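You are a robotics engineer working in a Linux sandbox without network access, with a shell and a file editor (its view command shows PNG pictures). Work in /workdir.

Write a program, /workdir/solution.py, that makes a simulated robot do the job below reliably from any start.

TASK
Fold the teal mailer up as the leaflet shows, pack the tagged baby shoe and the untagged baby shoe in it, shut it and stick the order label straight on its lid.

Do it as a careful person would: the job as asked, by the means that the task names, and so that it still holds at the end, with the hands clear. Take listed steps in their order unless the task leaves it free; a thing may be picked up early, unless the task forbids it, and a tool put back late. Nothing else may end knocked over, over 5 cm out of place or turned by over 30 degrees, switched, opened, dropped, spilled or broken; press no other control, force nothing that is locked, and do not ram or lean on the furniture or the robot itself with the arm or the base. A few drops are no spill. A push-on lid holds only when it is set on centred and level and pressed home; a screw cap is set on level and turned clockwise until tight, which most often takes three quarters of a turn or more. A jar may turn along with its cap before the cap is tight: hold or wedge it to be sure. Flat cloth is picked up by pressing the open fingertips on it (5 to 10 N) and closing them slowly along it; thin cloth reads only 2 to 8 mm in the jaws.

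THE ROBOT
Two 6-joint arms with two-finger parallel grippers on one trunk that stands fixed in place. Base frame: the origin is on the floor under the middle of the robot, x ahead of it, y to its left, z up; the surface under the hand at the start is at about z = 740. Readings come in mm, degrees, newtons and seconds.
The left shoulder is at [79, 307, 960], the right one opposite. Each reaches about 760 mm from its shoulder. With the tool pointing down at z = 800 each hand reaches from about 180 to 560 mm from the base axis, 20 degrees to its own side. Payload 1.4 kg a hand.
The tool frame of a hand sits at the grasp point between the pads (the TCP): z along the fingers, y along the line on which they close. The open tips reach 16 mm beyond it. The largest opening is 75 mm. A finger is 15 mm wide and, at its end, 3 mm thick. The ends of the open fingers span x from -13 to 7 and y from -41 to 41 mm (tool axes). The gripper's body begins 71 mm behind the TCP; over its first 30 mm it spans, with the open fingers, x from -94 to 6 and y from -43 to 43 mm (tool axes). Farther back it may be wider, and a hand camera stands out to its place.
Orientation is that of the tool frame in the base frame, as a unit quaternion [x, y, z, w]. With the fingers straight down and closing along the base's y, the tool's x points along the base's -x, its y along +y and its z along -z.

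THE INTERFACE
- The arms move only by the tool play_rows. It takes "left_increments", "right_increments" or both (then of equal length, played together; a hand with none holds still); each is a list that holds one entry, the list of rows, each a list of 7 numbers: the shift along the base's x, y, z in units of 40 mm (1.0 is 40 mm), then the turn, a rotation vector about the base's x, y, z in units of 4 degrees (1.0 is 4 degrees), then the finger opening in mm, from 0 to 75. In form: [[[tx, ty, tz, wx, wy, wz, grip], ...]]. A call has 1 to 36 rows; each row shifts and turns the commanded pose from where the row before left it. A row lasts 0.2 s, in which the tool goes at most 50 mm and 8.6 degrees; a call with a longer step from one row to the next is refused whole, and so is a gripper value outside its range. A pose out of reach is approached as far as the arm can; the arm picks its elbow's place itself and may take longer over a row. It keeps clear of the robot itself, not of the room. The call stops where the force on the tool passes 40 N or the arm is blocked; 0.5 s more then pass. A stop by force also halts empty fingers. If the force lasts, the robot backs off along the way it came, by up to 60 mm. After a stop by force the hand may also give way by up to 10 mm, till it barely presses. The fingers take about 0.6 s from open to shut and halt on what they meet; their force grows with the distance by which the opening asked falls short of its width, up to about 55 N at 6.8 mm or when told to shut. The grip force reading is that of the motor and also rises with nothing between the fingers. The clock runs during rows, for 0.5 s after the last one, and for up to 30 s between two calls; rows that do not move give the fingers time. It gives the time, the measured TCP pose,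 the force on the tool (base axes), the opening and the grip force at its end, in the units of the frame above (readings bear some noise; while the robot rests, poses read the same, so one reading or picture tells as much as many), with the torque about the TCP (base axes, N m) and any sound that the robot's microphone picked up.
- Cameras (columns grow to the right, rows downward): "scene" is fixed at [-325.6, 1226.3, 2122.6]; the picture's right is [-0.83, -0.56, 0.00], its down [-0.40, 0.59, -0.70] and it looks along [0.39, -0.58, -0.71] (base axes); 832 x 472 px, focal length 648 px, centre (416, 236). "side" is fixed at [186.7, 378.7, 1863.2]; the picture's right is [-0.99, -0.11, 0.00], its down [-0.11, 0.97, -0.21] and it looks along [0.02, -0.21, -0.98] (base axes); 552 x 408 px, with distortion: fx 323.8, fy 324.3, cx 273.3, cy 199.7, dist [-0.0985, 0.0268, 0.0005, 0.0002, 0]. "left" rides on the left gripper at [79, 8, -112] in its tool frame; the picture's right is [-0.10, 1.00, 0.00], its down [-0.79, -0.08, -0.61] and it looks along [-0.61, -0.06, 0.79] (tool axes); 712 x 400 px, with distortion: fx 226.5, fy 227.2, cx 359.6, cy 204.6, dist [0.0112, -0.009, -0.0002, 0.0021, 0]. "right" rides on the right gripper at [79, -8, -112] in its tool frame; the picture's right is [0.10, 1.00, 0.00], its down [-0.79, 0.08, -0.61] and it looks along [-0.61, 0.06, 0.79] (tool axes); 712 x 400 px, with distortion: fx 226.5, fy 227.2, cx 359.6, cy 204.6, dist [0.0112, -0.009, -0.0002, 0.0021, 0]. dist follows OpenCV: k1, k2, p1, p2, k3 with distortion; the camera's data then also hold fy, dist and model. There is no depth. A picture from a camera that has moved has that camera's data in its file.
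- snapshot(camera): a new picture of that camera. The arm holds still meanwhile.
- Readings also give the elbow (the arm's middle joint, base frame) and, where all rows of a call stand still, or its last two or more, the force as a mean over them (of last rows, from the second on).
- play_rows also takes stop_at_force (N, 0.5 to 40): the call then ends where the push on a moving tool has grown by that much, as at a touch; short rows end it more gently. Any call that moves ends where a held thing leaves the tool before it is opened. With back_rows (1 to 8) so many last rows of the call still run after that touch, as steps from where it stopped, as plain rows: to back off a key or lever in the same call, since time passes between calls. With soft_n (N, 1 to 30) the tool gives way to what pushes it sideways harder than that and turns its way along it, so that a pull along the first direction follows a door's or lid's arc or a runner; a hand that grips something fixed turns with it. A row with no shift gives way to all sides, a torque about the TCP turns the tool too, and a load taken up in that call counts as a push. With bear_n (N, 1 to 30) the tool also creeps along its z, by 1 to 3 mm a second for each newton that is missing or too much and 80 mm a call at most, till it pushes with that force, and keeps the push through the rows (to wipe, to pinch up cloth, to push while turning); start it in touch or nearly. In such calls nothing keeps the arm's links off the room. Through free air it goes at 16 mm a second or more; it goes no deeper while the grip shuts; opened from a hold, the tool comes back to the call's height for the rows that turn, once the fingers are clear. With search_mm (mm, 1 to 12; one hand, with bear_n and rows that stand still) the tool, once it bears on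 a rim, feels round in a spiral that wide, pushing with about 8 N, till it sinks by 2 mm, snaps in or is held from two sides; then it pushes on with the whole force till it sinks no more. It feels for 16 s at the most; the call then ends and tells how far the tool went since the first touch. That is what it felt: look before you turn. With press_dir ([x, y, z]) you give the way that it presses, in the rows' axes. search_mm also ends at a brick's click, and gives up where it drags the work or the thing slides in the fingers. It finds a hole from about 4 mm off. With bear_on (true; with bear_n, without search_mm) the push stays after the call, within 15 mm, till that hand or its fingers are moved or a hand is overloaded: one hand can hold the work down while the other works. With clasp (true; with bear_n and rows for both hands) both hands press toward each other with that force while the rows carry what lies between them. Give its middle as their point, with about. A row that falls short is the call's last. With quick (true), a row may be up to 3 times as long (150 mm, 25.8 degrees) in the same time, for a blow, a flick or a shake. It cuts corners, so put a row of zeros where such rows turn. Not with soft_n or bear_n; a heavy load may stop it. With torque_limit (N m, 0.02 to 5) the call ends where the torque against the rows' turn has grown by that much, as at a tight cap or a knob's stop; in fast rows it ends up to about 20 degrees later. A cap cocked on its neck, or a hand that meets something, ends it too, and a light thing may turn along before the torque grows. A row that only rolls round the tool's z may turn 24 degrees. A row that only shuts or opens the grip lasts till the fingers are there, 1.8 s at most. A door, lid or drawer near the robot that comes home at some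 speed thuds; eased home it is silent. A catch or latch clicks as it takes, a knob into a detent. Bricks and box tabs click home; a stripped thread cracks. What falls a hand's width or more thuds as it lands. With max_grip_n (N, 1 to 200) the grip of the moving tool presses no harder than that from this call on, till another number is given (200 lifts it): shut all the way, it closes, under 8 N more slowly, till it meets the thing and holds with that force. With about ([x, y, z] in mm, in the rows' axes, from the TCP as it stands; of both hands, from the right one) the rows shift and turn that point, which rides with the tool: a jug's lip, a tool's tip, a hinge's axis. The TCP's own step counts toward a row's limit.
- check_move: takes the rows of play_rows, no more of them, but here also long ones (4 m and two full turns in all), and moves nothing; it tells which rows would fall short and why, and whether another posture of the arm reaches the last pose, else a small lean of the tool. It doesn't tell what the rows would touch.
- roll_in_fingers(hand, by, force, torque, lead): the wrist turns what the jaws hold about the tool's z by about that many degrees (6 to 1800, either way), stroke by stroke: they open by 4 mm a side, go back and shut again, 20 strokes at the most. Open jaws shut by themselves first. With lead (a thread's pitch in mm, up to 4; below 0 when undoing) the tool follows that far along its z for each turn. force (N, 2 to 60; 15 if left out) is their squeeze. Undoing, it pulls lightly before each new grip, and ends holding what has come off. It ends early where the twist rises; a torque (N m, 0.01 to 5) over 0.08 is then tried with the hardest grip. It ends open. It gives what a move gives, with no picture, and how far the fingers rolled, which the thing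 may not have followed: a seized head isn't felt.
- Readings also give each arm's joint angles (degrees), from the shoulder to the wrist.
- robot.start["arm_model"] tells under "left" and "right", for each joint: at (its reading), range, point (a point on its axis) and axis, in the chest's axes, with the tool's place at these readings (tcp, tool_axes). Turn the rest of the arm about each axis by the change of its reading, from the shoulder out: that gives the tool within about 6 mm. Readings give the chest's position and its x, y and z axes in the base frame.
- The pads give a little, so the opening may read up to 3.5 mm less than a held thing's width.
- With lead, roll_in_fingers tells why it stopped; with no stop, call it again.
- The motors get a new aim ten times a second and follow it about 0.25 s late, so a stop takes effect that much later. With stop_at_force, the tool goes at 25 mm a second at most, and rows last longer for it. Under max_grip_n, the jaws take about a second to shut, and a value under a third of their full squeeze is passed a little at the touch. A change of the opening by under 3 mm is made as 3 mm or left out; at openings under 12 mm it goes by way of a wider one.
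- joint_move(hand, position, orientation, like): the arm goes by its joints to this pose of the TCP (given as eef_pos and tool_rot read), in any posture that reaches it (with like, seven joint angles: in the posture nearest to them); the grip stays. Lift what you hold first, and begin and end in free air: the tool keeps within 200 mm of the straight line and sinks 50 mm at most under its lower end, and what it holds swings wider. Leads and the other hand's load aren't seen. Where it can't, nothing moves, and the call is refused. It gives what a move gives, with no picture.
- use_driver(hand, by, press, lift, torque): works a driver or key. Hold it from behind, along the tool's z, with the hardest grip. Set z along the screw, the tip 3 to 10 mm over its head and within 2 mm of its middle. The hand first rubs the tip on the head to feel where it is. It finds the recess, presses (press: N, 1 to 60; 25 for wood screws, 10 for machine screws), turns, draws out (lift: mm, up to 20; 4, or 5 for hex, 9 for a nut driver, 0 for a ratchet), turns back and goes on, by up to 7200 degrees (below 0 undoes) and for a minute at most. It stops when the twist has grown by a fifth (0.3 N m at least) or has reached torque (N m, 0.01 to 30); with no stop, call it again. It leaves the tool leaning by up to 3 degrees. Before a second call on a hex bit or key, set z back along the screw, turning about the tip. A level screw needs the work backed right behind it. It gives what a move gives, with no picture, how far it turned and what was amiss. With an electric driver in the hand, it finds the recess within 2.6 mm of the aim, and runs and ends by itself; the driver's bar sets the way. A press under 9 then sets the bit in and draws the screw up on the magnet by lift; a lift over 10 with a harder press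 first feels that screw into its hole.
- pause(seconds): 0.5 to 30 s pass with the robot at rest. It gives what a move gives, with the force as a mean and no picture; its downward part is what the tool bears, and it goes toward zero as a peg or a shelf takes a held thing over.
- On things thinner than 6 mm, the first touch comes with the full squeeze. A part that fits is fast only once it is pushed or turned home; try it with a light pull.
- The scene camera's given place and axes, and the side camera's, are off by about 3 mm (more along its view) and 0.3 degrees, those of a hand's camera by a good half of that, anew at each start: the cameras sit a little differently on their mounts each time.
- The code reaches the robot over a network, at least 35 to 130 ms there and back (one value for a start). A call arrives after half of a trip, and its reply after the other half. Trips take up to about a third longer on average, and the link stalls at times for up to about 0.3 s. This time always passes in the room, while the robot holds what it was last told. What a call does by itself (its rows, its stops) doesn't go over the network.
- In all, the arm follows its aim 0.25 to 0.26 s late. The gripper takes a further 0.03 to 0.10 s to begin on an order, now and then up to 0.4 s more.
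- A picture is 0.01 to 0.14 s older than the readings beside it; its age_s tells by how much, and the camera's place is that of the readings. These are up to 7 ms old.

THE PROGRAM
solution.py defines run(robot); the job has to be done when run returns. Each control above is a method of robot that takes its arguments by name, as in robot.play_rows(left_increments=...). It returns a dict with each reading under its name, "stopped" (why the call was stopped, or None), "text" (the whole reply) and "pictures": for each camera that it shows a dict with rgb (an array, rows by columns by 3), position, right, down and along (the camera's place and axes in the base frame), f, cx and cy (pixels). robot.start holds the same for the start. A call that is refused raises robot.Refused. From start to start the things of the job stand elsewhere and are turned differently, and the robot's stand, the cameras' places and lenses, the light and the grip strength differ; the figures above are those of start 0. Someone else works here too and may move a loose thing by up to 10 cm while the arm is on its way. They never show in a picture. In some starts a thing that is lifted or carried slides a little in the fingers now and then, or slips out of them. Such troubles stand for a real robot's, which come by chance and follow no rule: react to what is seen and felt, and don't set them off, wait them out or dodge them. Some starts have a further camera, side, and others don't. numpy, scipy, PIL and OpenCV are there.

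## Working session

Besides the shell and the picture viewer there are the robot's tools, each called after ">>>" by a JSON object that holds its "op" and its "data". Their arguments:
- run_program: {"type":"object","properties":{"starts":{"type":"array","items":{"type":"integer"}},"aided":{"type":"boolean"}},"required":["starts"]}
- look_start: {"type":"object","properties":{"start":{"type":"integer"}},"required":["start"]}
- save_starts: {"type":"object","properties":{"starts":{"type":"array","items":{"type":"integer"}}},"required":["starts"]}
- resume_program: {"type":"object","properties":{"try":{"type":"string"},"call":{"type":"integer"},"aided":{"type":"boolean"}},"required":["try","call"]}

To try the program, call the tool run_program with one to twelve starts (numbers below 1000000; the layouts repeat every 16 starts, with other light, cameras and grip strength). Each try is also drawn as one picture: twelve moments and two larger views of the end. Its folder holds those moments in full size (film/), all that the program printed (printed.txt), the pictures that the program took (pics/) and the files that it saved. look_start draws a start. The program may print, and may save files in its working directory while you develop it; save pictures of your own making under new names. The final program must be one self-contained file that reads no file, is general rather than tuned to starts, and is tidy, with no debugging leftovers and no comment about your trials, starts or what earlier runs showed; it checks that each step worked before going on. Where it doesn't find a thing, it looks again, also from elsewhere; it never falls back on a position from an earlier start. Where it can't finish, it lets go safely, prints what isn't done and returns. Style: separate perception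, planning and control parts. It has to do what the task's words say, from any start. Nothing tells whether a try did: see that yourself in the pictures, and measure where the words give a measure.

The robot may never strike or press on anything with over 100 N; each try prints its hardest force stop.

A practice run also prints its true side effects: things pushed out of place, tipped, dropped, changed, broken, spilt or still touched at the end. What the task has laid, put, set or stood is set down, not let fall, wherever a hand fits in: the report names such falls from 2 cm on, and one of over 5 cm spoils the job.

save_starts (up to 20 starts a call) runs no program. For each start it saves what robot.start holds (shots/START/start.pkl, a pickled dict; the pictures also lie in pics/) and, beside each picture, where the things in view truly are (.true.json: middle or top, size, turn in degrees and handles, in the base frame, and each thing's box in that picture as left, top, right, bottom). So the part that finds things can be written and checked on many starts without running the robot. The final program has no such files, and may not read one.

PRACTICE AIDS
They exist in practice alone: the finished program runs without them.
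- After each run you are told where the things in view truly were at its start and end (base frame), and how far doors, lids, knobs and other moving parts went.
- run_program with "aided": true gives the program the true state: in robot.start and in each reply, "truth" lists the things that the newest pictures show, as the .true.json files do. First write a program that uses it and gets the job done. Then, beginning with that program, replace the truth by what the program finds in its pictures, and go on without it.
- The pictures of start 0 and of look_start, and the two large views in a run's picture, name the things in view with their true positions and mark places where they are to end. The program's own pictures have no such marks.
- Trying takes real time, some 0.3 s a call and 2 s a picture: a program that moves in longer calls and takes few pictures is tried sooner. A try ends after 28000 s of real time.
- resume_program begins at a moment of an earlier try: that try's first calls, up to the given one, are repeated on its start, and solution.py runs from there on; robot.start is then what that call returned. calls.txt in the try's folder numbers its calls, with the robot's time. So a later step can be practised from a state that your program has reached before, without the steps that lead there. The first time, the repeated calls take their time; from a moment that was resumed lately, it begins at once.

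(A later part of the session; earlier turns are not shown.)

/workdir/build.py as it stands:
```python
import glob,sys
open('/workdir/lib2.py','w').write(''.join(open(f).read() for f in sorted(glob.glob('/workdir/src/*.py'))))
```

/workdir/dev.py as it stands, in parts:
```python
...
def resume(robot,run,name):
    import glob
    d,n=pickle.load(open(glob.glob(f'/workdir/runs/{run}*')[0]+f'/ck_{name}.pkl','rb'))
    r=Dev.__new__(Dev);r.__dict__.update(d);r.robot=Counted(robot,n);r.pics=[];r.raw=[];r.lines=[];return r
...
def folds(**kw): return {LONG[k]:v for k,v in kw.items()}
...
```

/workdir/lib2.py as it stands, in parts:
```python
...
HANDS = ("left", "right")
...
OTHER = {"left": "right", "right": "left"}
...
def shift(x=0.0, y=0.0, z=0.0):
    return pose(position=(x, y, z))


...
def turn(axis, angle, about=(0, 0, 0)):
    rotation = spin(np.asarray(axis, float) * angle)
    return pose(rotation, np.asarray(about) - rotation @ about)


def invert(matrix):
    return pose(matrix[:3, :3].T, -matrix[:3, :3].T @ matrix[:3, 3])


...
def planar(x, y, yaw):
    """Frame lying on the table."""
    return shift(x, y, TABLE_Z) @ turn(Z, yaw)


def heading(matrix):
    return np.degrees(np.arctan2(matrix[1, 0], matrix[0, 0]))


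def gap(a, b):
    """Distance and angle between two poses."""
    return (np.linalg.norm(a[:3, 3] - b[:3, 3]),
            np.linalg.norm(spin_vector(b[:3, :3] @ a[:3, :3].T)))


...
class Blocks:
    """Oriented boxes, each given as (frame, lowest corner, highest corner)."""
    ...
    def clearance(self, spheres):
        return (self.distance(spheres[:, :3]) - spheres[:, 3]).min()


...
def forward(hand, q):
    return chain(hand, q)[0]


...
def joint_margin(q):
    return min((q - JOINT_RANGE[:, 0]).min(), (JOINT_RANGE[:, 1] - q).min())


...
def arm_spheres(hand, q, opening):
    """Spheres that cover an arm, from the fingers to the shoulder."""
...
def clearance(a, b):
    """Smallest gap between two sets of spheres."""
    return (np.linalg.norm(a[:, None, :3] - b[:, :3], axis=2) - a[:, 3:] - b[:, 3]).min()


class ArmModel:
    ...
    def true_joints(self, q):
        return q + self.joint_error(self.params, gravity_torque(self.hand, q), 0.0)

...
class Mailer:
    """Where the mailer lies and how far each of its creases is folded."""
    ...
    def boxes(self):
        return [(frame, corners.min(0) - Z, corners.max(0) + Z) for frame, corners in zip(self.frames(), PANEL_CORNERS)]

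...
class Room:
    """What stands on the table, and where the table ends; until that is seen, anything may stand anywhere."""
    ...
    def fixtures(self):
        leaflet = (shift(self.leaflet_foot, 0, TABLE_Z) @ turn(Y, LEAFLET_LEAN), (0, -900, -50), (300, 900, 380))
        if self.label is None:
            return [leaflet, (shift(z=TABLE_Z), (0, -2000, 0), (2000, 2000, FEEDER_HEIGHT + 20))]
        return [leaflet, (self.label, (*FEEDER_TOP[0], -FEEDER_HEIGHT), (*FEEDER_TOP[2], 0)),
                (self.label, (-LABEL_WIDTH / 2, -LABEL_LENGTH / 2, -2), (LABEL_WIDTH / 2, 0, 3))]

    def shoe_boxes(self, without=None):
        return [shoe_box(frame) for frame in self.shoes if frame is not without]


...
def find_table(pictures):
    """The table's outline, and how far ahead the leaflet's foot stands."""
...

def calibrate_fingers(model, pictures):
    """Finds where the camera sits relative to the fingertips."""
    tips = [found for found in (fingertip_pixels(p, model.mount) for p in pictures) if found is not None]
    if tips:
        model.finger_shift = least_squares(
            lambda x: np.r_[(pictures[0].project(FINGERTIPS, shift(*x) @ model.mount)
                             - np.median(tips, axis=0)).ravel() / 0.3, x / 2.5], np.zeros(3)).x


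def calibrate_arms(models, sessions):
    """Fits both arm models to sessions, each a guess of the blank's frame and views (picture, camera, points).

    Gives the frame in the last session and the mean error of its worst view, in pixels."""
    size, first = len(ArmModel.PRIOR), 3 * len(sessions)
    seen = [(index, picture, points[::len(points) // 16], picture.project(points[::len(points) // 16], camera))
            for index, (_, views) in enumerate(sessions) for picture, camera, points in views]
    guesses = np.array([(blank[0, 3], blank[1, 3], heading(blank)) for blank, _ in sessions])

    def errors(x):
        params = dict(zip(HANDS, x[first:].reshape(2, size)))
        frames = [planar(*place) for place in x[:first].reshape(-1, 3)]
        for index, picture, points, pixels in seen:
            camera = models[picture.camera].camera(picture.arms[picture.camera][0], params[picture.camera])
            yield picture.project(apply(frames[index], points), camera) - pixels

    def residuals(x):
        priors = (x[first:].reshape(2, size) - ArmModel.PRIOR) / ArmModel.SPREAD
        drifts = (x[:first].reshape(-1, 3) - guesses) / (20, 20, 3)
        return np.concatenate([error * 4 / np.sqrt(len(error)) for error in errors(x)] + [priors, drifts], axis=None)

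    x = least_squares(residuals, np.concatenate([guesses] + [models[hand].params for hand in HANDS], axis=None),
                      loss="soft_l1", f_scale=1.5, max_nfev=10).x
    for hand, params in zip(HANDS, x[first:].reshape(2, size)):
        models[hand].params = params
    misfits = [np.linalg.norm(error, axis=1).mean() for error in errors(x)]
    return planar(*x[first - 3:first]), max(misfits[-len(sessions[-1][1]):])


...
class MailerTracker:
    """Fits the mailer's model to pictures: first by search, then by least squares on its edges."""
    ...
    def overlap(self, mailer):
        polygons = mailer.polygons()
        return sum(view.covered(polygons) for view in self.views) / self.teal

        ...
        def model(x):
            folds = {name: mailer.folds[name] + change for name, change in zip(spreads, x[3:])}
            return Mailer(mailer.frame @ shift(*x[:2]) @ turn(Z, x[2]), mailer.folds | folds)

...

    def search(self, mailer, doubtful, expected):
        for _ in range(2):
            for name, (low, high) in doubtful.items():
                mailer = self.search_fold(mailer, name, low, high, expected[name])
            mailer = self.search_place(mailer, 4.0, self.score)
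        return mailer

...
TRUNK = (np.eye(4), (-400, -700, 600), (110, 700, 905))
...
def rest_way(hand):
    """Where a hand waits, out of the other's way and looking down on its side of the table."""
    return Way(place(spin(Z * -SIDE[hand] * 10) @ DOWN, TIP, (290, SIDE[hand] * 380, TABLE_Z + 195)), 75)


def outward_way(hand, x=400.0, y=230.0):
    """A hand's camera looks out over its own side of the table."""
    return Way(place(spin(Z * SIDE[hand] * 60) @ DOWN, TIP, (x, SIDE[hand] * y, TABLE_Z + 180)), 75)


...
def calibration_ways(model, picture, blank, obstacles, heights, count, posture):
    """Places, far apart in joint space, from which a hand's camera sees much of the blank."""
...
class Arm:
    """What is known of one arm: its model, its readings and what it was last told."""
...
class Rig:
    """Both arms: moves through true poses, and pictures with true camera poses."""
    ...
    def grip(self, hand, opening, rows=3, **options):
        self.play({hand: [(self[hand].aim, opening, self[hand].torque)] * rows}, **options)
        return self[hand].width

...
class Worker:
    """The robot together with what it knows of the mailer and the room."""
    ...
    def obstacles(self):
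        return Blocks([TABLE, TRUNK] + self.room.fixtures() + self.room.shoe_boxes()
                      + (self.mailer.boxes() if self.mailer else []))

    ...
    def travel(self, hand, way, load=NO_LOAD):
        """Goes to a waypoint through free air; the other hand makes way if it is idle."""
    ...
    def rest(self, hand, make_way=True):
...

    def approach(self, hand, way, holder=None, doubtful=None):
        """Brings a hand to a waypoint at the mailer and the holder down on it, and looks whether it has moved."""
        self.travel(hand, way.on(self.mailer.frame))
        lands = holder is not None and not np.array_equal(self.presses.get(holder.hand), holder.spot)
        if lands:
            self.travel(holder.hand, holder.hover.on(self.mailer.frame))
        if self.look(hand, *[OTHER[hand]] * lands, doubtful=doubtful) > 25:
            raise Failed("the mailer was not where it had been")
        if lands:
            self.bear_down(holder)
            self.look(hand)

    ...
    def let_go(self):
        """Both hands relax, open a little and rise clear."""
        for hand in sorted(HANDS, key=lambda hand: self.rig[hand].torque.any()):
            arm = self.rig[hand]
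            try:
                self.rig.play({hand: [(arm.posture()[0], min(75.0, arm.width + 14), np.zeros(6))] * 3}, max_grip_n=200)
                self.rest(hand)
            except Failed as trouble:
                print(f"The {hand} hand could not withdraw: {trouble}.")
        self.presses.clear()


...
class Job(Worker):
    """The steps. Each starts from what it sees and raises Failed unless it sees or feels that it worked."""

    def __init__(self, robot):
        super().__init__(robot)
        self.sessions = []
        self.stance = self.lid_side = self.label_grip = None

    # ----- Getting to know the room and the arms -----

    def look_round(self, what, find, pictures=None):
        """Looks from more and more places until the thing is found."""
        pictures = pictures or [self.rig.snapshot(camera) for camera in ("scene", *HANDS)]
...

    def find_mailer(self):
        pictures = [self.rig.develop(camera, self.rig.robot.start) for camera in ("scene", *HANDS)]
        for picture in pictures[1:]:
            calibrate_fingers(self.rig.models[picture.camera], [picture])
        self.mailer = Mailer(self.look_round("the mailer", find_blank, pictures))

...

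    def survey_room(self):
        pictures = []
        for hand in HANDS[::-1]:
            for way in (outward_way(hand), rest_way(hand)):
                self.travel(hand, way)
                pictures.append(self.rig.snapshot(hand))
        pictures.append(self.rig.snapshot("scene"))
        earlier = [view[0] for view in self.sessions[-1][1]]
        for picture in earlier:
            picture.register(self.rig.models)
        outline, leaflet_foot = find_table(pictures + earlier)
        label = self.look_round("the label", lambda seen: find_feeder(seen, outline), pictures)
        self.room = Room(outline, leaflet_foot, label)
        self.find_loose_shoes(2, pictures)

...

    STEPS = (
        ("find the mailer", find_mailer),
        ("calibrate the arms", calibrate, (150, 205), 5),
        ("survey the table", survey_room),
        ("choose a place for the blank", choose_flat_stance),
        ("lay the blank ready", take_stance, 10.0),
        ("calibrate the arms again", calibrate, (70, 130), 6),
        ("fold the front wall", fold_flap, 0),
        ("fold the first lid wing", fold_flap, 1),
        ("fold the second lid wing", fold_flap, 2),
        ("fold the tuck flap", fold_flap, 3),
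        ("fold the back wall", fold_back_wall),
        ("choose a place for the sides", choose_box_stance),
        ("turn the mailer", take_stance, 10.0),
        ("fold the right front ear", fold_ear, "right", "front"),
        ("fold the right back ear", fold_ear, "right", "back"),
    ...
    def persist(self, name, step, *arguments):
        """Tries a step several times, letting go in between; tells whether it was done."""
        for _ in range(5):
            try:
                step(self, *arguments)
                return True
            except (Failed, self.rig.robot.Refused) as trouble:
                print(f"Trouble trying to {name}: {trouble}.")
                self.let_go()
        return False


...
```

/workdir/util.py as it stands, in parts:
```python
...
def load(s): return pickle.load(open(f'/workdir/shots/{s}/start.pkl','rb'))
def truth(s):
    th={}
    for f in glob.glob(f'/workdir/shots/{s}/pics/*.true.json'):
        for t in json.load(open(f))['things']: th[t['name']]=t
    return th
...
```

```bash
cd /workdir && sed -n 1,110p dev.py && cat solution.py && cat dry.py && cat lg.sh && ls runs/071 runs/071/* | head -30
```

```text
from lib import *
import pickle,time
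np.set_printoptions(suppress=True,precision=1,linewidth=200)
def facing(z,x):
    z=unit(z);x=unit(np.asarray(x,float)-z*(z@x));return np.array([x,np.cross(z,x),z]).T
SHORT={'front wall':'F','back wall':'B','lid':'lid','tuck flap':'T'}
for s in('left','right'):
    for k,v in (('front ear','fe'),('back ear','be'),('outer wall','o'),('wall top','t'),('inner wall','i'),('lid wing','w')): SHORT[s+' '+k]=s[0].upper()+v
class Counted:
    def __init__(s,robot,n=0): s._r=robot;s.n=n
    def __getattr__(s,k):
        v=getattr(s._r,k)
        if k in('start','Refused'): return v
        def f(**kw):
            s.n+=1
            return v(**kw)
        return f
def resume(robot,run,name):
    import glob
    d,n=pickle.load(open(glob.glob(f'/workdir/runs/{run}*')[0]+f'/ck_{name}.pkl','rb'))
    r=Dev.__new__(Dev);r.__dict__.update(d);r.robot=Counted(robot,n);r.pics=[];r.raw=[];r.lines=[];return r
class Dev(Rig):
    clicks=0
    def ck(s,name):
        pickle.dump(({k:v for k,v in s.__dict__.items() if k not in('robot','pics','raw','lines')},s.robot.n),open(f'ck_{name}.pkl','wb'));s.say('CHECKPOINT',name,s.robot.n)
    def __init__(s,robot,cal='/workdir/tmp/cal3.pkl'):
        super().__init__(Counted(robot));s.start_truth=robot.start.get('truth');s.pics=[];s.raw=[];s.lines=[]
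        if cal:
            P,s.B=pickle.load(open(cal,'rb'))
            for h in HANDS: s[h].model.params,s[h].model.finger_shift=P[h]
    def say(s,*a):
        s.lines.append(' '.join(str(x) for x in a));open('log.txt','w').write('\n'.join(s.lines)+'\n')
    def take(s,reply):
        extra=[f'{k}: {v}' for k,v in reply.items() if not k.startswith(('left_','right_','chest','text','clock','truth','pictures','stopped')) and 'joints allow' not in k and 'stops so far' not in k]
        if reply['stopped'] or extra: s.say('  !',reply['clock'],reply['stopped'],extra,reply['left_force'],reply['right_force'])
        s.clock=reply['clock']
        return super().take(reply)
    def at(s,R,tp,p): return s.B@place(R,np.asarray(tp,float),p)
    def way(s,R,tp,p,push=(0,0,0),w=None): return Way(s.at(R,tp,p),w,s.B[:3,:3]@np.array(push,float),tp)
    def rep(s,h,tp,tag=''):
        a=s[h];iB=invert(s.B)
        s.say(tag,h[0],'goal',apply(iB@a.goal,tp),'is',apply(iB@a.tool,tp),'F',iB[:3,:3]@a.force,'w',a.width,'lag',a.posture()[2]);s.raw.append((h,a.posture(),a.force,a.reading[h+'_torque']))
    def look(s,*cams,tag=''):
        T={}
        for c in cams:
            r=s.robot.snapshot(camera=c);p=Picture(r['pictures'][c])
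            if c in HANDS:p.taken_by(s[c])
            s.pics.append((tag,c,p,r.get('truth'),{h:(s[h].tool,s[h].width) for h in HANDS}))
            for t in r.get('truth',[]): T[t['name']]=t
        s.T=T;m=T.get('teal mailer',{})
        s.ang={SHORT[n[12:]]:t['now'] for n,t in T.items() if 'now' in t}
        s.say('LOOK',len(s.pics)-len(cams),tag,m.get('centre'),m.get('yaw'),'tilt',m.get('tilt'),{k:v for k,v in s.ang.items() if abs(v)>0.25})
    def resync(s):
        m=s.T['teal mailer'];c=np.array(m['centre'])
        if not hasattr(s,'B0'): s.B0=s.B.copy();t=[t for t in s.start_truth if t['name']=='teal mailer'][0];s.c0=np.array(t['centre']);s.y0=t['yaw']
        s.B=planar(*(s.B0[:3,3]+c-s.c0)[:2],heading(s.B0)+m['yaw']-s.y0)
    def done(s): s.ck('last');pickle.dump(s.pics,open('pics.pkl','wb'));pickle.dump(s.raw,open('raw.pkl','wb'))

LONG={'F':'front','B':'back','lid':'lid','T':'tuck'}
for s_ in HANDS:
    for k,v in (('front ear','fe'),('back ear','be'),('outer','o'),('top','t'),('inner','i'),('wing','w')): LONG[s_[0].upper()+v]=s_+' '+k
def folds(**kw): return {LONG[k]:v for k,v in kw.items()}
R0=np.array([[0,-1,0],[-1,0,0],[0,0,-1.]])
def att(inward=0,ahead=0,yaw=0):
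    """right-side attitude in the mailer frame: pointing inward/ahead by these tilts, turned by yaw (ccw) first"""
    return spin([ahead,inward,0])@spin(Z*yaw)@R0
def mway(B,hand,R,tp,p,push=(0,0,0),w=None):
    s=-SIDE[hand];M=np.diag([s,1,1.]);N=np.diag([1,s,1.]);tp=N@tp
    return Way(B@place(M@R@N,tp,M@p),w,B[:3,:3]@M@push,tp)
def panel_gaps(m,S):
    out={}
    for n,F in m.panel_frames().items():
        L=apply(invert(F),S[:,:3]);poly=PANELS[n][3].astype(np.float32)
        d=np.array([max(0,-cv2.pointPolygonTest(poly,(float(x),float(y)),True)) for x,y,_ in L])
        g=np.hypot(d,L[:,2]-CARD/2)-S[:,3];out[n]=(g.min(),g.argmin())
    return out
INV={v:k for k,v in LONG.items()}|{'base':'base'}
def audit(tag,ways,m=None,near=6):
    """ways: {hand: Way}"""
    S={};txt=tag
    for h,w in ways.items():
        q=inverse(h,w.tool);S[h]=arm_spheres(h,q,w.opening or 0);qq=q+joint_torque(h,q,w.point,w.push)/Arm.STIFFNESS
        txt+=f' | {h[0]} q{q.round().astype(int)} mg {joint_margin(q):.0f}/{joint_margin(qq):.0f} tab {(S[h][46:,2]-S[h][46:,3]).min()-740:.0f} xmin {(S[h][:-8,0]-S[h][:-8,3]).min():.0f}'
        if m: txt+=' '+' '.join(f'{INV[n]}:{g:.0f}#{i}' for n,(g,i) in panel_gaps(m,S[h]).items() if g<near)
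    if len(S)==2: txt+=f' | hh {clearance(*S.values()):.0f}'
    print(txt)
def _W(s): return s.B@turn(Z,90*round(wrap(-90-heading(s.B))/90))
Dev.W=property(_W)
def _w(s,h,R,tp,p,push=(0,0,0),w=None): return mway(s.W,h,R,np.array(tp,float),np.array(p,float),np.array(push,float),w)
def _now(s,h,tp): sg=-SIDE[h];return (apply(invert(s.W)@s[h].tool,np.array(tp)*(1,sg,1))*(sg,1,1)).round(1)
def _press(s,h,R,xy,f=18,z=CARD,tp=(0,0,16),w=0):
    s.go(h,s.w(h,R,tp,[*xy,z+25],w=w),speed=150);s.settle(h,within=2,tries=2)
    s.go(h,s.w(h,R,tp,[*xy,z+3]),s.w(h,R,tp,[*xy,z],[0,0,-1]),s.w(h,R,tp,[*xy,z],[0,0,-3]),s.w(h,R,tp,[*xy,z],[0,0,-6]),s.w(h,R,tp,[*xy,z],[0,0,-f]),speed=40)
Dev.w=_w;Dev.now=_now;Dev.press=_press
_take=Dev.take
def take(s,reply):
    n=len(s.lines);out=_take(s,reply)
    if len(s.lines)>n:
        s.warn=getattr(s,'warn',0)+1
        if s.warn>12: raise Failed('too many warnings')
    return out
Dev.take=take
VAR=[(-2,3.4,.8),(-4,2.8,.8),(-2,4,.8),(-6,3.4,.7)]
def _lift(s,h,R0_,tp,hinge,run,L,k,top,down=5,v=25,var=VAR,mid=30):
    """hinge: point on the crease abreast of the finger; run: flat direction; k: N m per degree"""
    hinge=np.array([*hinge,0.]);run=np.array([*run,0.]);e=hinge+L*run;ax=np.cross(run,Z);mid=mid*58/L
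    for th,F,follow in var:
        R=spin(-th*ax)@R0_
        s.go(h,s.w(h,R,tp,e+9*run+22*Z,w=0),speed=150);s.go(h,s.w(h,R,tp,e+7*run+4*Z),speed=60)
        s.go(h,s.w(h,R,tp,e+7*run+1.5*Z),s.w(h,R,tp,e+7*run,-Z),s.w(h,R,tp,e+7*run,-2.5*Z),s.w(h,R,tp,e+7*run,-down*Z),speed=30);out=[s.now(h,tp)]
import sys
sys.path.insert(0,'/workdir')
from dev import *
def run(robot):
    r=resume(robot,'070','last')
    try: exp(r)
    finally: r.done()
def exp(r):
    h,g='right','left';tp=[0,0,16]
    r.look(h,'scene');r.resync()
    r.trav(h,r.w(h,att(55,0,80),tp,[60,-100,85]),top=150)
    def P(x,y,z,f=0,fy=0): return r.w(g,att(45),tp,[-x,y,60+z],[0,fy,-f],w=0)
    def L(t): r.look(h,tag=t)
    r.robot.pause(seconds=5);L('wait')
    r.go(g,P(-20,-30,30),P(-20,-30,15),P(-20,-30,0,1),P(-20,-30,0,4),speed=40);L('pressed4')
    r.go(g,P(-20,-30,0),P(-20,-30,35),speed=40);L('free');r.robot.pause(seconds=15);L('15s')
    r.go(g,P(-20,-30,15),P(-20,-30,0,1),P(-20,-30,0,12),speed=40);L('pressed12')
    r.go(g,P(-20,-30,0),P(-20,-30,35),speed=40);L('free');r.robot.pause(seconds=5);L('5s')
    r.go(g,P(18,-35,15),P(18,-35,0,1),P(18,-35,0,8),speed=40);L('on label')
    r.go(g,P(18,-35,0),P(18,-35,35),speed=40);L('free');r.robot.pause(seconds=5);L('5s')
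    r.go(g,P(-20,-30,15),P(-20,-30,0,1),P(-20,-30,0,5),P(-20,-10,0,5,3),speed=40);L('dragged back')
    r.go(g,P(-20,-10,0),P(-20,-10,35),speed=40);L('free');r.robot.pause(seconds=5);L('5s')
"""kinematic dry run of solution.py: python3 dry.py [start]"""
import sys,os,runpy
sys.path.insert(0,'/workdir')
import dev
from dev import *
from util import load,truth
class Fake:
    Refused=RuntimeError
    def __init__(s,n):
        s.start=load(n);s.start['truth']=list(truth(n).values());s.r={k:v for k,v in s.start.items() if k.startswith(('left_','right_'))};s.t=0
        s.cmd={h:pose(Rotation.from_quat(s.start[h+'_tool_rot']).as_matrix(),s.start[h+'_eef_pos']) for h in HANDS};s.worst={}
    def reply(s): return dict(s.r,stopped=None,text='',clock=s.t,truth=s.start['truth'],pictures=s.start['pictures'])
    def snapshot(s,camera): return s.reply()
    def pause(s,seconds): return s.reply()
    def play_rows(s,**k):
        for h in HANDS:
            for row in k.get(h+'_increments',[[]])[0]:
                assert np.linalg.norm(row[:3])*40<=50*(3 if k.get('quick') else 1) and np.linalg.norm(row[3:6])*4<=8.6*(3 if k.get('quick') else 1),('row too long',row)
                s.t+=.2
        for h in HANDS:
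            a=s.rig[h];q=a.aim;T=forward(h,q);s.r[h+'_eef_pos']=T[:3,3];s.r[h+'_tool_rot']=Rotation.from_matrix(T[:3,:3]).as_quat();s.r[h+'_width']=a.opening
        return s.reply()
F=Fake(int(sys.argv[1]) if len(sys.argv)>1 else 3)
play=Rig.play;W={}
def checked(s,tracks,**o):
    F.rig=s
    import traceback
    line=[f.lineno for f in traceback.extract_stack() if f.filename.endswith('solution.py')][-1]
    for i in range(len(next(iter(tracks.values())))):
        S={};v={}
        for h in HANDS:
            q,w,tq=tracks[h][i] if h in tracks else (s[h].aim,s[h].opening,s[h].torque)
            qt=q+s[h].model.joint_error(s[h].model.params,gravity_torque(h,q),0.);S[h]=arm_spheres(h,qt,w)
            if h in tracks: v['mg'+h[0]]=(joint_margin(q+tq/Arm.STIFFNESS),6);v['tab'+h[0]]=((S[h][46:,2]-S[h][46:,3]).min()-740,6);v['xmin'+h[0]]=((S[h][:-7,0]-S[h][:-7,3]).min(),130)
        v['hh']=(clearance(*S.values()),15)
        for k,(x,lim) in v.items():
            if x<lim: W[line,k]=min(W.get((line,k),1e9),x)
    return play(s,tracks,**o)
Rig.play=checked
Dev.done=lambda s:None;Dev.ck=lambda s,n:None;Dev.say=lambda s,*a:s.lines.append('')
_look=Dev.look
def look(s,*a,**k):
    _look(s,*a,**k);s.ang={}
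Dev.look=look;Dev.resync=lambda s:None
os.chdir('/workdir/tmp')
try: runpy.run_path('/workdir/solution.py')['run'](F)
finally: print('dry: time',round(F.t),{f'L{l} {k}':round(v) for (l,k),v in W.items()})
#!/bin/bash
# log of the newest run; optional regex of angle keys to keep
f=$(ls -d /workdir/runs/* | tail -1)/log.txt
python3 - "$f" "$1" <<'P'
import sys,re,ast
for l in open(sys.argv[1]):
    l=l.rstrip()
    if l.startswith('LOOK') and '{' in l:
        a,b=l.split('{',1);d=ast.literal_eval('{'+b)
        l=a.replace('.0','')+' '.join(f'{k}={v}' for k,v in sorted(d.items()) if not sys.argv[2] or re.fullmatch(sys.argv[2],k))
    print(l)
P
date +%Tls: cannot access 'runs/071': No such file or directory
ls: cannot access 'runs/071/*': No such file or directory
```

```bash
cd /workdir && cat util.py && python3 -c "
import pickle,json
s=pickle.load(open('shots/3/start.pkl','rb'))
print(s.keys())
print(s['text'][:1500] if 'text' in s else '')
print({k:list(v.keys()) for k,v in s['pictures'].items()})
import glob
print(glob.glob('shots/3/pics/*'))
print(open('shots/3/pics/000_scene.true.json').read()[:3000])
"
```

```text
import numpy as np, cv2, json, pickle, glob
from scipy.spatial.transform import Rotation as Rot
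def load(s): return pickle.load(open(f'/workdir/shots/{s}/start.pkl','rb'))
def truth(s):
    th={}
    for f in glob.glob(f'/workdir/shots/{s}/pics/*.true.json'):
        for t in json.load(open(f))['things']: th[t['name']]=t
    return th
def K(p): return np.array([[p['f'],0,p['cx']],[0,p.get('fy',p['f']),p['cy']],[0,0,1.]])
def D(p): return np.array(p.get('dist',[0,0,0,0,0]),float)
def Rc(p): return np.array([p['right'],p['down'],p['along']],float).T
def ray(p,uv):
    n=cv2.undistortPoints(np.array(uv,float).reshape(-1,1,2),K(p),D(p)).reshape(-1,2)
    d=np.c_[n,np.ones(len(n))]@Rc(p).T
    return d/np.linalg.norm(d,axis=1,keepdims=True)
def proj(p,X):
    Xc=(np.asarray(X,float).reshape(-1,3)-np.array(p['position']))@Rc(p)
    x=Xc[:,0]/Xc[:,2];y=Xc[:,1]/Xc[:,2];k1,k2,p1,p2,k3=D(p);r2=x*x+y*y
    s=1+k1*r2+k2*r2*r2+k3*r2**3
    xd=x*s+2*p1*x*y+p2*(r2+2*x*x);yd=y*s+p1*(r2+2*y*y)+2*p2*x*y
    return np.c_[p['f']*xd+p['cx'],p.get('fy',p['f'])*yd+p['cy']]
def tri(ps,uvs):
    A=np.zeros((3,3));b=np.zeros(3)
    for p,uv in zip(ps,uvs):
        d=ray(p,uv)[0];M=np.eye(3)-np.outer(d,d);A+=M;b+=M@np.array(p['position'])
    return np.linalg.solve(A,b)
def onz(p,uv,z):
    d=ray(p,uv);o=np.array(p['position']);return o+d*((z-o[2])/d[:,2])[:,None]
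def ortho(p,z,x0=0,x1=900,y0=-650,y1=750,res=2.):
    X,Y=np.meshgrid(np.arange(x1,x0,-res),np.arange(y1,y0,-res),indexing='ij')
    uv=proj(p,np.c_[X.ravel(),Y.ravel(),np.full(X.size,z)]).astype(np.float32)
    return cv2.remap(p['rgb'],uv[:,0].reshape(X.shape),uv[:,1].reshape(X.shape),cv2.INTER_LINEAR)
def loadpic(path):
    p=json.load(open(path[:-4]+'.json'));p['rgb']=cv2.imread(path)[:,:,::-1].copy();return p
def save(path,rgb): cv2.imwrite(path,np.ascontiguousarray(rgb[:,:,::-1]))
dict_keys(['stopped', 'text', 'clock', 'left_eef_pos', 'left_tool_rot', 'left_force', 'left_torque', 'left_width', 'left_finger_force', 'left_joint angles', 'left_elbow', 'right_eef_pos', 'right_tool_rot', 'right_force', 'right_torque', 'right_width', 'right_finger_force', 'right_joint angles', 'right_elbow', 'chest position', 'chest axes', 'pictures', 'arm_model'])
clock: 0.0
left_eef_pos: [313.4, 110.9, 956.0]
left_tool_rot: [0.003, 1.0, -0.004, -0.002]
left_force: [-0.3, 0.2, -0.7]
left_torque: [-0.02, -0.03, 0.01]
left_width: 75.0
left_finger_force: 0.1
left_joint angles: [32.3, 17.7, 0.0, 89.5, 72.6, 89.5, 31.9]
left_elbow: [144.9, 246.0, 1211.0]
right_eef_pos: [351.3, -181.1, 955.5]
right_tool_rot: [0.0, 1.0, 0.005, 0.002]
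right_force: [0.2, -0.2, 0.4]
right_torque: [0.01, -0.03, -0.03]
right_width: 75.0
right_finger_force: 0.1
right_joint angles: [19.3, 18.2, 0.0, 89.0, 72.4, 89.5, 19.3]
right_elbow: [157.0, -266.0, 1211.0]
chest position: [-0.1, 0.0, 960.0]
chest axes: [[1.0, 0.0, 0.0], [0.0, 1.0, 0.0], [0.0, 0.0, 1.0]]
{'scene': ['position', 'right', 'down', 'along', 'f', 'cx', 'cy', 'age_s', 'rgb'], 'right': ['position', 'right', 'down', 'along', 'f', 'cx', 'cy', 'fy', 'dist', 'model', 'age_s', 'rgb'], 'left': ['position', 'right', 'down', 'along', 'f', 'cx', 'cy', 'fy', 'dist', 'model', 'age_s', 'rgb'], 'side': ['position', 'right', 'down', 'along', 'f', 'cx', 'cy', 'fy', 'dist', 'model', 'age_s', 'rgb']}
['shots/3/pics/000_scene.png', 'shots/3/pics/000_left.json', 'shots/3/pics/000_left.png', 'shots/3/pics/000_side.true.json', 'shots/3/pics/000_scene.json', 'shots/3/pics/000_scene.true.json', 'shots/3/pics/000_right.true.json', 'shots/3/pics/000_right.png', 'shots/3/pics/000_left.true.json', 'shots/3/pics/000_side.json', 'shots/3/pics/000_right.json', 'shots/3/pics/000_side.png']
{"time_s": 0.0, "things": [{"name": "teal mailer", "centre": [431.0, -43.0, 741.0], "size": [171.0, 124.0, 2.0], "yaw": -87.0, "tilt": 0, "foot_top_z": [740.0, 742.0], "box": [401, 245, 459, 306]}, {"name": "tagged baby shoe", "centre": [430.0, 258.0, 761.0], "size": [111.0, 41.0, 41.0], "yaw": 87.0, "tilt": 0, "foot_top_z": [740.0, 781.0], "box": [401, 370, 429, 430]}, {"name": "teal mailer inside", "top": [435.0, -43.0, 742.0], "size": [132.0, 98.0], "yaw": -87.0}, {"name": "untagged baby shoe", "centre": [610.0, 205.0, 761.0], "size": [111.0, 41.0, 41.0], "yaw": -59.0, "tilt": 0, "foot_top_z": [740.0, 781.0], "box": [312, 333, 342, 386]}, {"name": "order label", "centre": [542.0, -427.0, 815.0], "size": [60.0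, 85.0, 0.0], "yaw": -55.0, "tilt": 0, "foot_top_z": [814.0, 816.0], "box": [389, 138, 425, 157]}, {"name": "teal mailer right front ear", "centre": [347.0, -159.0, 741.0], "handles": [[353.0, -181.0, 741.0]], "moves": "turns", "axis": [-1.0, -0.05, 0.0], "pivot": [344.0, -131.0, 741.0], "now": -0.0, "shut_open": [90.0, 0.0]}, {"name": "teal mailer left front ear", "centre": [335.0, 63.0, 741.0], "handles": [[338.0, 86.0, 741.0]], "moves": "turns", "axis": [1.0, 0.05, 0.0], "pivot": [335.0, 35.0, 741.0], "now": -0.0, "shut_open": [90.0, 0.0], "box": [459, 305, 485, 330]}, {"name": "teal mailer right wall top", "centre": [439.0, -189.0, 741.0], "moves": "turns", "axis": [-1.0, -0.05, 0.0], "pivot": [439.0, -187.0, 741.0], "now": 0.0, "shut_open": [90.0, 0.0], "box": [411, 227, 442, 230]}, {"name": "teal mailer right outer wall", "centre": [437.0, -158.0, 741.0], "moves": "turns", "axis": [-1.0, -0.05, 0.0], "pivot": [435.0, -129.0, 741.0], "now": 0.0, "shut_open": [90.0, 0.0], "box": [407, 228, 442, 247]}, {"name": "teal mailer right inner wall", "centre": [440.0, -220.0, 741.0], "handles": [[441.0, -241.0, 741.0]], "moves": "turns", "axis": [-1.0, -0.05, 0.0], "pivot": [439.0, -191.0, 741.0], "now": 0.0, "shut_open": [90.0, 0.0], "box": [411, 211, 442, 228]}, {"name": "teal mailer left wall top", "centre": [423.0, 103.0, 741.0], "moves": "turns", "axis": [1.0, 0.05, 0.0], "pivot": [423.0, 101.0, 741.0], "now": 0.0, "shut_open": [90.0, 0.0], "box": [399, 326, 457, 331]}, {"name": "teal mailer left inner wall", "centre": [421.0, 134.0, 741.0], "handles": [[420.0, 155.0, 741.0]], "moves": "turns", "axis": [1.0, 0.05, 0.0], "pivot": [423.0, 105.0, 741.0], "now": 0.0, "shut_open": [90.0, 0.0], "box": [398, 328, 457, 357]}, {"name": "teal mailer left outer wall", "centre": [425.0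, 72.0, 741.0], "moves": "turns", "axis": [1.0, 0.05, 0.0], "pivot": [426.0, 43.0, 741.0], "now": 0.0, "shut_open": [90.0, 0.0], "box": [398, 303, 459, 330]}, {"name": "teal mailer front wall", "centre": [340.0, -48.0, 741.0], "moves": "turns", "axis": [-0.05, 1.0, 0.0], "pivot": [369.0, -46.0, 741.0], "now": 0.0, "shut_open": [90.0, 0.0], "box": [458, 255, 485, 307]}, {"name": "teal mailer right back ear", "centre": [526.0, -149.0, 741.0], "handles": [[523.0, -172.0, 74
```

```bash
cd /workdir && ls runs | tail -5; d=$(ls -d runs/* | tail -1); ls $d $d/pics | head -50; tail -5 $d/calls.txt | cut -c1-300; du -sh runs; df -h /workdir | tail -1; cat tmp/lay.py | head -40; free -g
```

```text
067_start3
068_start3
069_start3
070_start3
071_start3
runs/071_start3:
calls.txt
ck_last.pkl
film
film.png
log.txt
pics
pics.pkl
printed.txt
raw.pkl
solution.py

runs/071_start3/pics:
475_scene.json
475_scene.png
476_right.json
476_right.png
477_scene.json
477_scene.png
481_right.json
481_right.png
483_right.json
483_right.png
485_right.json
485_right.png
488_right.json
488_right.png
490_right.json
490_right.png
492_right.json
492_right.png
494_right.json
494_right.png
496_right.json
496_right.png
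498_right.json
498_right.png
500_right.json
500_right.png
502_right.json
502_right.png
504_right.json
504_right.png
507_right.json
507_right.png
449 668.0 s snapshot
450 670.4 s play_rows
451 670.5 s snapshot
452 676.1 s pause
453 676.2 s snapshot
1.7G	runs
/dev/vda        252G  3.2G   78G   4% /
import sys;sys.path.insert(0,'/workdir')
from util import *
from lib import BLANK_OUTLINE,planar,apply
P=pickle.load(open('/workdir/tmp/poses.pkl','rb'))
ims=[]
for s in range(16):
    st=load(s);T=truth(s);res=3.2
    a=ortho(st['pictures']['side'],740,0,950,-620,720,res).astype(float)
    im=(255*(a/255)**.8).astype(np.uint8).copy()
    def px(p): p=np.atleast_2d(p);return np.c_[(720-p[:,1])/res,(950-p[:,0])/res].round().astype(np.int32)
    c,y=P[s];B=planar(c[0],c[1],y)
    cv2.polylines(im,[px(apply(B,np.c_[BLANK_OUTLINE,BLANK_OUTLINE[:,0]*0]))],True,(255,255,0),1)
    for n,t in T.items():
        if 'shoe' in n or 'label' in n:
            w,h=t['size'][:2];F=planar(*t['centre'][:2],t['yaw'])
            cv2.polylines(im,[px(apply(F,[[-w/2,-h/2,0],[w/2,-h/2,0],[w/2,h/2,0],[-w/2,h/2,0]]))],True,(255,0,0),1)
            if 'label' in n: cv2.polylines(im,[px(apply(F,[[-60,-18,0],[60,-18,0],[60,100,0],[-60,100,0]]))],True,(0,255,0),1)
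    for x in (200,400,600): cv2.line(im,tuple(px([x,20])[0]),tuple(px([x,-20])[0]),(255,0,255),1)
    cv2.putText(im,str(s),(4,16),0,.6,(0,255,0),2);ims.append(im)
save('/workdir/tmp/o.png',np.vstack([np.hstack(ims[i:i+4]) for i in range(0,16,4)]))
               total        used        free      shared  buff/cache   available
Mem:               3           0           3           0           0           3
Swap:              0           0           0
```

```bash
cd /workdir && cat > harness.py <<'EOF'
"""Dev harness around lib2: logging of truth against estimates, checkpoints, picture metadata."""
import sys,pickle,time,glob,traceback,copy
sys.path.insert(0,'/workdir')
import lib2
from lib2 import *
np.set_printoptions(suppress=True,precision=1,linewidth=200)
TRUE={'front wall':'front','back wall':'back','lid':'lid','tuck flap':'tuck'}
SH={'front':'F','back':'B','lid':'lid','tuck':'T'}
for s_ in HANDS:
    for k,l,v in (('front ear','front ear','fe'),('back ear','back ear','be'),('outer wall','outer','o'),('wall top','top','t'),('inner wall','inner','i'),('lid wing','wing','w')):
        TRUE[f'{s_} {k}']=f'{s_} {l}';SH[f'{s_} {l}']=s_[0].upper()+v
class State:
    lines=[];pics=[];T={};fresh={};clock=0;job=None;t0=time.process_time();cpu={}
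S=State
def say(*a):
    S.lines.append(' '.join(str(x) for x in a));open('log.txt','w').write('\n'.join(S.lines)+'\n')
lib2.print=lambda *a:(say('>>',*a),print(*a))
class Counted:
    def __init__(s,robot,n=0):
        s._r=robot;s.n=n;s.note(robot.start)
    def note(s,reply):
        S.clock=reply['clock'];S.reply=reply
        if reply.get('pictures'):
            for t in reply.get('truth',[]): S.T[t['name']]=t;S.fresh[t['name']]=s.n
        extra=[f'{k}: {v}' for k,v in reply.items() if not k.startswith(('left_','right_','chest','text','clock','truth','pictures','stopped','arm_model')) and 'joints allow' not in k and 'stops so far' not in k]
        if reply['stopped'] or extra: say('  !',s.n,reply['stopped'],extra,reply['left_force'],reply['right_force'],where())
    def __getattr__(s,k):
        v=getattr(s._r,k)
        if k in('start','Refused'): return v
        def f(**kw):
            s.n+=1
            r=v(**kw);s.note(r);return r
        return f
def where():
    return '/'.join(f'{f.name}:{f.lineno}' for f in traceback.extract_stack() if f.filename.endswith('lib2.py') and f.name not in('persist','play','move','go','work'))
def true_folds(since):
    return {TRUE[n[12:]]:t['now'] for n,t in S.T.items() if 'now' in t and S.fresh[n]>since}
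def true_frame():
    m=S.T.get('teal mailer')
    return None if m is None else planar(*m['centre'][:2],m['yaw'])
def fmt(F): return f'({F[0,3]:.0f},{F[1,3]:.0f},{heading(F):.0f})'
_develop=Rig.develop
def develop(s,camera,reply):
    p=_develop(s,camera,reply);n=getattr(s.robot,'n',0)
    if reply is not s.robot.start:
        m=S.job.mailer if S.job else None
        S.pics.append(dict(n=n,camera=camera,arms=p.arms,pose=p.pose,gain=p.gain,truth=reply.get('truth'),where=where(),step=S.step,
            data={k:v for k,v in reply['pictures'][camera].items() if k!='rgb'},mailer=m and (m.frame,dict(m.folds)),models=copy.deepcopy(s.models),hidden=None))
    return p
Rig.develop=develop
_look=Worker.look
def look(s,*hands,doubtful=None):
    n=s.rig.robot.n;before=s.mailer;t=time.process_time();err=None
    try: return _look(s,*hands,doubtful=doubtful)
    except Failed as e: err=e;raise
    finally:
        for p in S.pics[-len(hands):]: p['doubtful']=doubtful;p['group']=n
        tf=true_folds(n);m=s.mailer;T=true_frame();txt=''
        if T is not None:
            off=getattr(s,'offset',np.eye(4));T=off@T;d=invert(T)@m.frame
            txt=f'err({d[0,3]:.0f},{d[1,3]:.0f},{heading(d):.0f}) tilt {S.T["teal mailer"].get("tilt")}'
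        fs=' '.join(f'{SH[k]}={m.folds[k]:.0f}/{tf[k]:.0f}' if k in tf else f'{SH[k]}={m.folds[k]:.0f}' for k in SH if k in (doubtful or {}) or (k in tf and abs(tf[k]-m.folds[k])>5) or (T is None and abs(m.folds[k]-before.folds[k])>4))
        mv=gap(before.frame,m.frame)
        say(f'  look {n+1}',''.join(h[0] for h in hands),fmt(m.frame),f'mv {mv[0]:.0f}/{mv[1]:.0f}',txt,fs,f'[{S.fit}]',f'FAILED {err}' if err else '',f'{time.process_time()-t:.1f}s')
Worker.look=look
_explains=MailerTracker.explains
def explains(s,mailer,agreeing):
    S.fit=f'n{agreeing} ov{s.overlap(mailer):.2f}';return _explains(s,mailer,agreeing)
MailerTracker.explains=explains
_cal=lib2.calibrate_arms
def cal(models,sessions):
    f,mis=_cal(models,sessions);say('  calib views',len(sessions[-1][1]),f'misfit {mis:.2f}',fmt(f),'true',fmt(true_frame()) if S.T else '',[models[h].params[:9] for h in HANDS])
    if S.T: S.job.offset=f@invert(true_frame())
    return f,mis
lib2.calibrate_arms=cal
_pinch=Job.pinch
def pinch(s,hand,what):
    try: _pinch(s,hand,what)
    finally: say('  pinch',what,s.rig[hand].width)
Job.pinch=pinch
def checkpoint(job,number):
    d=dict(job.__dict__);rig=copy.copy(job.rig);rig.robot=None;d['rig']=rig
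    for a in rig.arms.values(): a.reading={k:v for k,v in a.reading.items() if k!='pictures'}
    if number>Job.STEPS.index(next(s for s in Job.STEPS if s[0]=='fold the front wall')): d['sessions']=[]
    pickle.dump((d,job.rig.robot.n),open(f'ck_{number}.pkl','wb'))
def number_of(name): return name if isinstance(name,int) else next(i for i,s in enumerate(Job.STEPS) if name in s[0])
def restore(robot,run,step):
    d,n=pickle.load(open(glob.glob(f'/workdir/runs/{run}*')[0]+f'/ck_{number_of(step)}.pkl','rb'))
    job=Job.__new__(Job);job.__dict__.update(d);job.rig.robot=Counted(robot,n);return job
def drive(robot,resume=None,until=None,tries=None,after=None):
    S.step='start';first=0
    if resume: job=restore(robot,*resume);first=number_of(resume[1])
    else: job=Job(Counted(robot))
    S.job=job
    if tries: Job.TRIES=tries
    try:
        for number,step in enumerate(Job.STEPS):
            if number<first: continue
            checkpoint(job,number)
            if until is not None and number>=number_of(until): break
            S.step=step[0];say(f'STEP {number} call {job.rig.robot.n} t={S.clock:.0f} cpu={time.process_time()-S.t0:.0f}',step[0])
            ok=job.persist(*step)
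            if 'survey' in step[0] and ok:
                off=getattr(job,'offset',np.eye(4))
                say('  room: front',job.room.outline[:,0].min(),'leaflet',job.room.leaflet_foot,'label',fmt(job.room.label),'shoes',*map(fmt,job.room.shoes),'| true',*[fmt(off@planar(*t['centre'][:2],t['yaw'])) for n,t in S.T.items() if 'shoe' in n or 'label' in n])
            if 'choose' in step[0] and ok: say('  stance',fmt(job.stance.frame),f'cost {job.stance.least:.0f}',job.lid_side,job.label_grip and vars(job.label_grip))
            if not ok: say('GAVE UP');break
        if after: after(job)
    except BaseException:
        say(traceback.format_exc());raise
    finally:
        say(f'END call {job.rig.robot.n} t={S.clock:.0f} cpu={time.process_time()-S.t0:.0f}')
        pickle.dump(S.pics,open('pics.pkl','wb'))
EOF
python3 - <<'EOF'
import re
p='/workdir/src/f_job.py';s=open(p).read()
s=s.replace("for _ in range(5):\n            try:","for _ in range(self.TRIES):\n            try:")
s=s.replace('''unless it sees or feels that it worked."""
''','''unless it sees or feels that it worked."""

    TRIES = 5
''')
open(p,'w').write(s)
EOF
cat > dry2.py <<'EOF'
"""kinematic dry run of lib2 with truth for perception: python3 dry2.py layouts..."""
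import sys,os,time,pickle,traceback
sys.path.insert(0,'/workdir')
import lib2
from lib2 import *
from util import load,truth
np.set_printoptions(suppress=True,precision=1,linewidth=200)
POSES=pickle.load(open('/workdir/tmp/poses.pkl','rb'))
class Fake:
    Refused=RuntimeError
    def __init__(s,n):
        s.start=load(n);s.r={k:v for k,v in s.start.items() if k.startswith(('left_','right_'))};s.t=0;s.calls=0;s.shots=0
    def reply(s): return dict(s.r,stopped=None,text='',clock=s.t,pictures=s.start['pictures'])
    def snapshot(s,camera): s.shots+=1;return s.reply()
    def play_rows(s,**k):
        s.calls+=1;n=0
        for h in HANDS:
            rows=k.get(h+'_increments',[[]])[0];n=max(n,len(rows))
            for row in rows: assert np.linalg.norm(row[:3])*40<=50 and np.linalg.norm(row[3:6])*4<=8.6,('row too long',row)
        s.t+=.2*n+.6
        for h in HANDS:
            a=s.rig[h];T=forward(h,a.aim);s.r[h+'_eef_pos']=T[:3,3];s.r[h+'_tool_rot']=Rotation.from_matrix(T[:3,:3]).as_quat();s.r[h+'_width']=a.opening
        return s.reply()
def fmt(F): return f'({F[0,3]:.0f},{F[1,3]:.0f},{heading(F):.0f})'
play=Rig.play
def checked(s,tracks,**o):
    job=G['job'];st=[f for f in traceback.extract_stack() if f.filename.endswith('lib2.py')]
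    names=[f.name for f in st];trav='travel' in names or 'rest' in names
    tag=G['step']+':'+next((f'{f.name}{f.lineno}' for f in st[::-1] if f.name not in('play','move','go','work','travel','rest','approach','grip','settle','bear_down')),'')
    fix=Blocks(job.room.fixtures()+job.room.shoe_boxes()) if job.room.label is not None else None
    card=Blocks(job.mailer.boxes()) if job.mailer else None
    N=len(next(iter(tracks.values())))
    for i in range(N):
        Sp={};v={}
        for h in HANDS:
            q,w,tq=tracks[h][i] if h in tracks else (s[h].aim,s[h].opening,s[h].torque)
            Sp[h]=arm_spheres(h,s[h].model.true_joints(q),w)
            if h in tracks:
                v['mg'+h[0]]=(joint_margin(q+tq/Arm.STIFFNESS),2);v['tab'+h[0]]=((Sp[h][46:,2]-Sp[h][46:,3]).min()-740,5);v['trunk'+h[0]]=(Blocks([TRUNK]).clearance(Sp[h][:-4]),10)
                if fix and 'pick_' not in ' '.join(names) : v['fix'+h[0]]=(fix.clearance(Sp[h]),6)
                if card and trav and 0<i<N-1: v['card'+h[0]]=(card.clearance(Sp[h]),3)
        v['hh']=(clearance(*Sp.values()),8)
        for k,(x,lim) in v.items():
            if x<lim: W[tag,k]=min(W.get((tag,k),1e9),x)
    return play(s,tracks,**o)
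Rig.play=checked
G={}
def look(s,*hands,doubtful=None):
    G['robot'].shots+=len(hands);return 0.
Worker.look=look
Job.pinch=lambda s,hand,what:s.rig.grip(hand,0)
Job.holds_shoe=lambda s,h:True
lib2.find_shoe_near=lambda p,e,o:e
lib2.shoe_lies_at=lambda p,s:True
lib2.find_label=lambda p,g,*a:g
_ls=Job.lock_side
def find_mailer(s): c,y=POSES[G['n']];s.mailer=Mailer(planar(c[0],c[1],y))
def calibrate(s,heights,count):
    s.rest('right')
    for hand in HANDS:
        s.rest(OTHER[hand])
        ways=calibration_ways(s.rig.models[hand],s.rig.develop(hand,s.rig.robot.start),s.mailer.frame,s.obstacles(),heights,count,s.rig[hand].aim)
        if len(ways)<count: print('   few calib ways',hand,len(ways))
        for way in ways: s.travel(hand,way);s.rig.snapshot(hand)
def survey(s):
    for hand in HANDS[::-1]:
        for way in (outward_way(hand),rest_way(hand)): s.travel(hand,way)
    T=truth(G['n']);pics=[s.rig.develop(c,s.rig.robot.start) for c in ('scene','side') if c in s.rig.robot.start['pictures']]
    outline,foot=find_table(pics);t=T['order label']
    lab=shift(*t['centre'])@turn(Z,t['yaw'])
    s.room=Room(outline,foot,lab,[planar(*t['centre'][:2],t['yaw']) for n,t in T.items() if 'shoe' in n])
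    print('   room front',outline[:,0].min(),'foot',foot,'label',fmt(lab),'shoes',*map(fmt,s.room.shoes))
_work=Worker.work
def work(s,hand,*legs,**o):
    if G['step'].startswith('lock') and o.get('max_grip_n')==200: s.rig.clicks+=2
    return _work(s,hand,*legs,**o)
Worker.work=work
_slide=Job.slide
def slide(s,route): _slide(s,route);G['moves'].append('slide'+fmt(s.mailer.frame))
Job.slide=slide
_carry=Job.carry
def carry(s,route): _carry(s,route);G['moves'].append('carry'+fmt(s.mailer.frame))
Job.carry=carry
_put=Job.put_shoe
def put(s,grip,spot,*a): _put(s,grip,spot,*a);G['moves'].append(f'shoe-{grip.hand[0]}{grip.awkwardness:.0f}'+fmt(spot))
Job.put_shoe=put
SUB={'find_mailer':find_mailer,'calibrate':calibrate,'survey_room':survey}
for n in map(int,sys.argv[1:]):
    F=Fake(n);job=Job(F);F.rig=job.rig;W={};G.update(n=n,job=job,robot=F,moves=[]);t0=time.process_time();slow=[]
    print('LAYOUT',n)
    for name,f,*args in Job.STEPS:
        G['step']=name;t=time.process_time()
        try: SUB.get(f.__name__,f)(job,*args)
        except Failed as e:
            print('   FAILED',name,e,[f'{x.name}:{x.lineno}' for x in traceback.extract_tb(e.__traceback__)][1:]);break
        if 'choose' in name: G['moves'].append(f'STANCE{fmt(job.stance.frame)}={job.stance.least:.0f}')
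        if time.process_time()-t>4: slow.append(f'{name}:{time.process_time()-t:.0f}')
    print('  ',*G['moves'],job.lid_side,job.label_grip and vars(job.label_grip))
    print('   sim',round(F.t),'calls',F.calls,'shots',F.shots,'cpu',round(time.process_time()-t0),slow)
    print('  ','; '.join(f'{l} {k}={v:.0f}' for (l,k),v in W.items()),flush=True)
EOF
python3 build.py && OMP_NUM_THREADS=1 timeout 550 python3 dry2.py 3
```

```text
LAYOUT 3Traceback (most recent call last):
  File "/workdir/dry2.py", line 93, in <module>
    try: SUB.get(f.__name__,f)(job,*args)
         ~~~~~~~~~~~~~~~~~~~~~^^^^^^^^^^^
  File "/workdir/dry2.py", line 62, in calibrate
    ways=calibration_ways(s.rig.models[hand],s.rig.develop(hand,s.rig.robot.start),s.mailer.frame,s.obstacles(),heights,count,s.rig[hand].aim)
  File "/workdir/lib2.py", line 1586, in calibration_ways
    good = np.flatnonzero(seen >= min(0.6, np.percentile(seen, 75)))
                                           ~~~~~~~~~~~~~^^^^^^^^^^
    return _quantile_unchecked(
        a, q, axis, out, overwrite_input, method, keepdims, weights)
    return _ureduce(a,
                    func=_quantile_ureduce_func,
    ...<5 lines>...
                    overwrite_input=overwrite_input,
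                    method=method)
    r = func(a, **kwargs)
    result = _quantile(arr,
                       quantiles=q,
    ...<2 lines>...
                       out=out,
                       weights=wgt)
    slices_having_nans = np.isnan(arr[-1, ...])
                                  ~~~^^^^^^^^^
IndexError: index -1 is out of bounds for axis 0 with size 0
```

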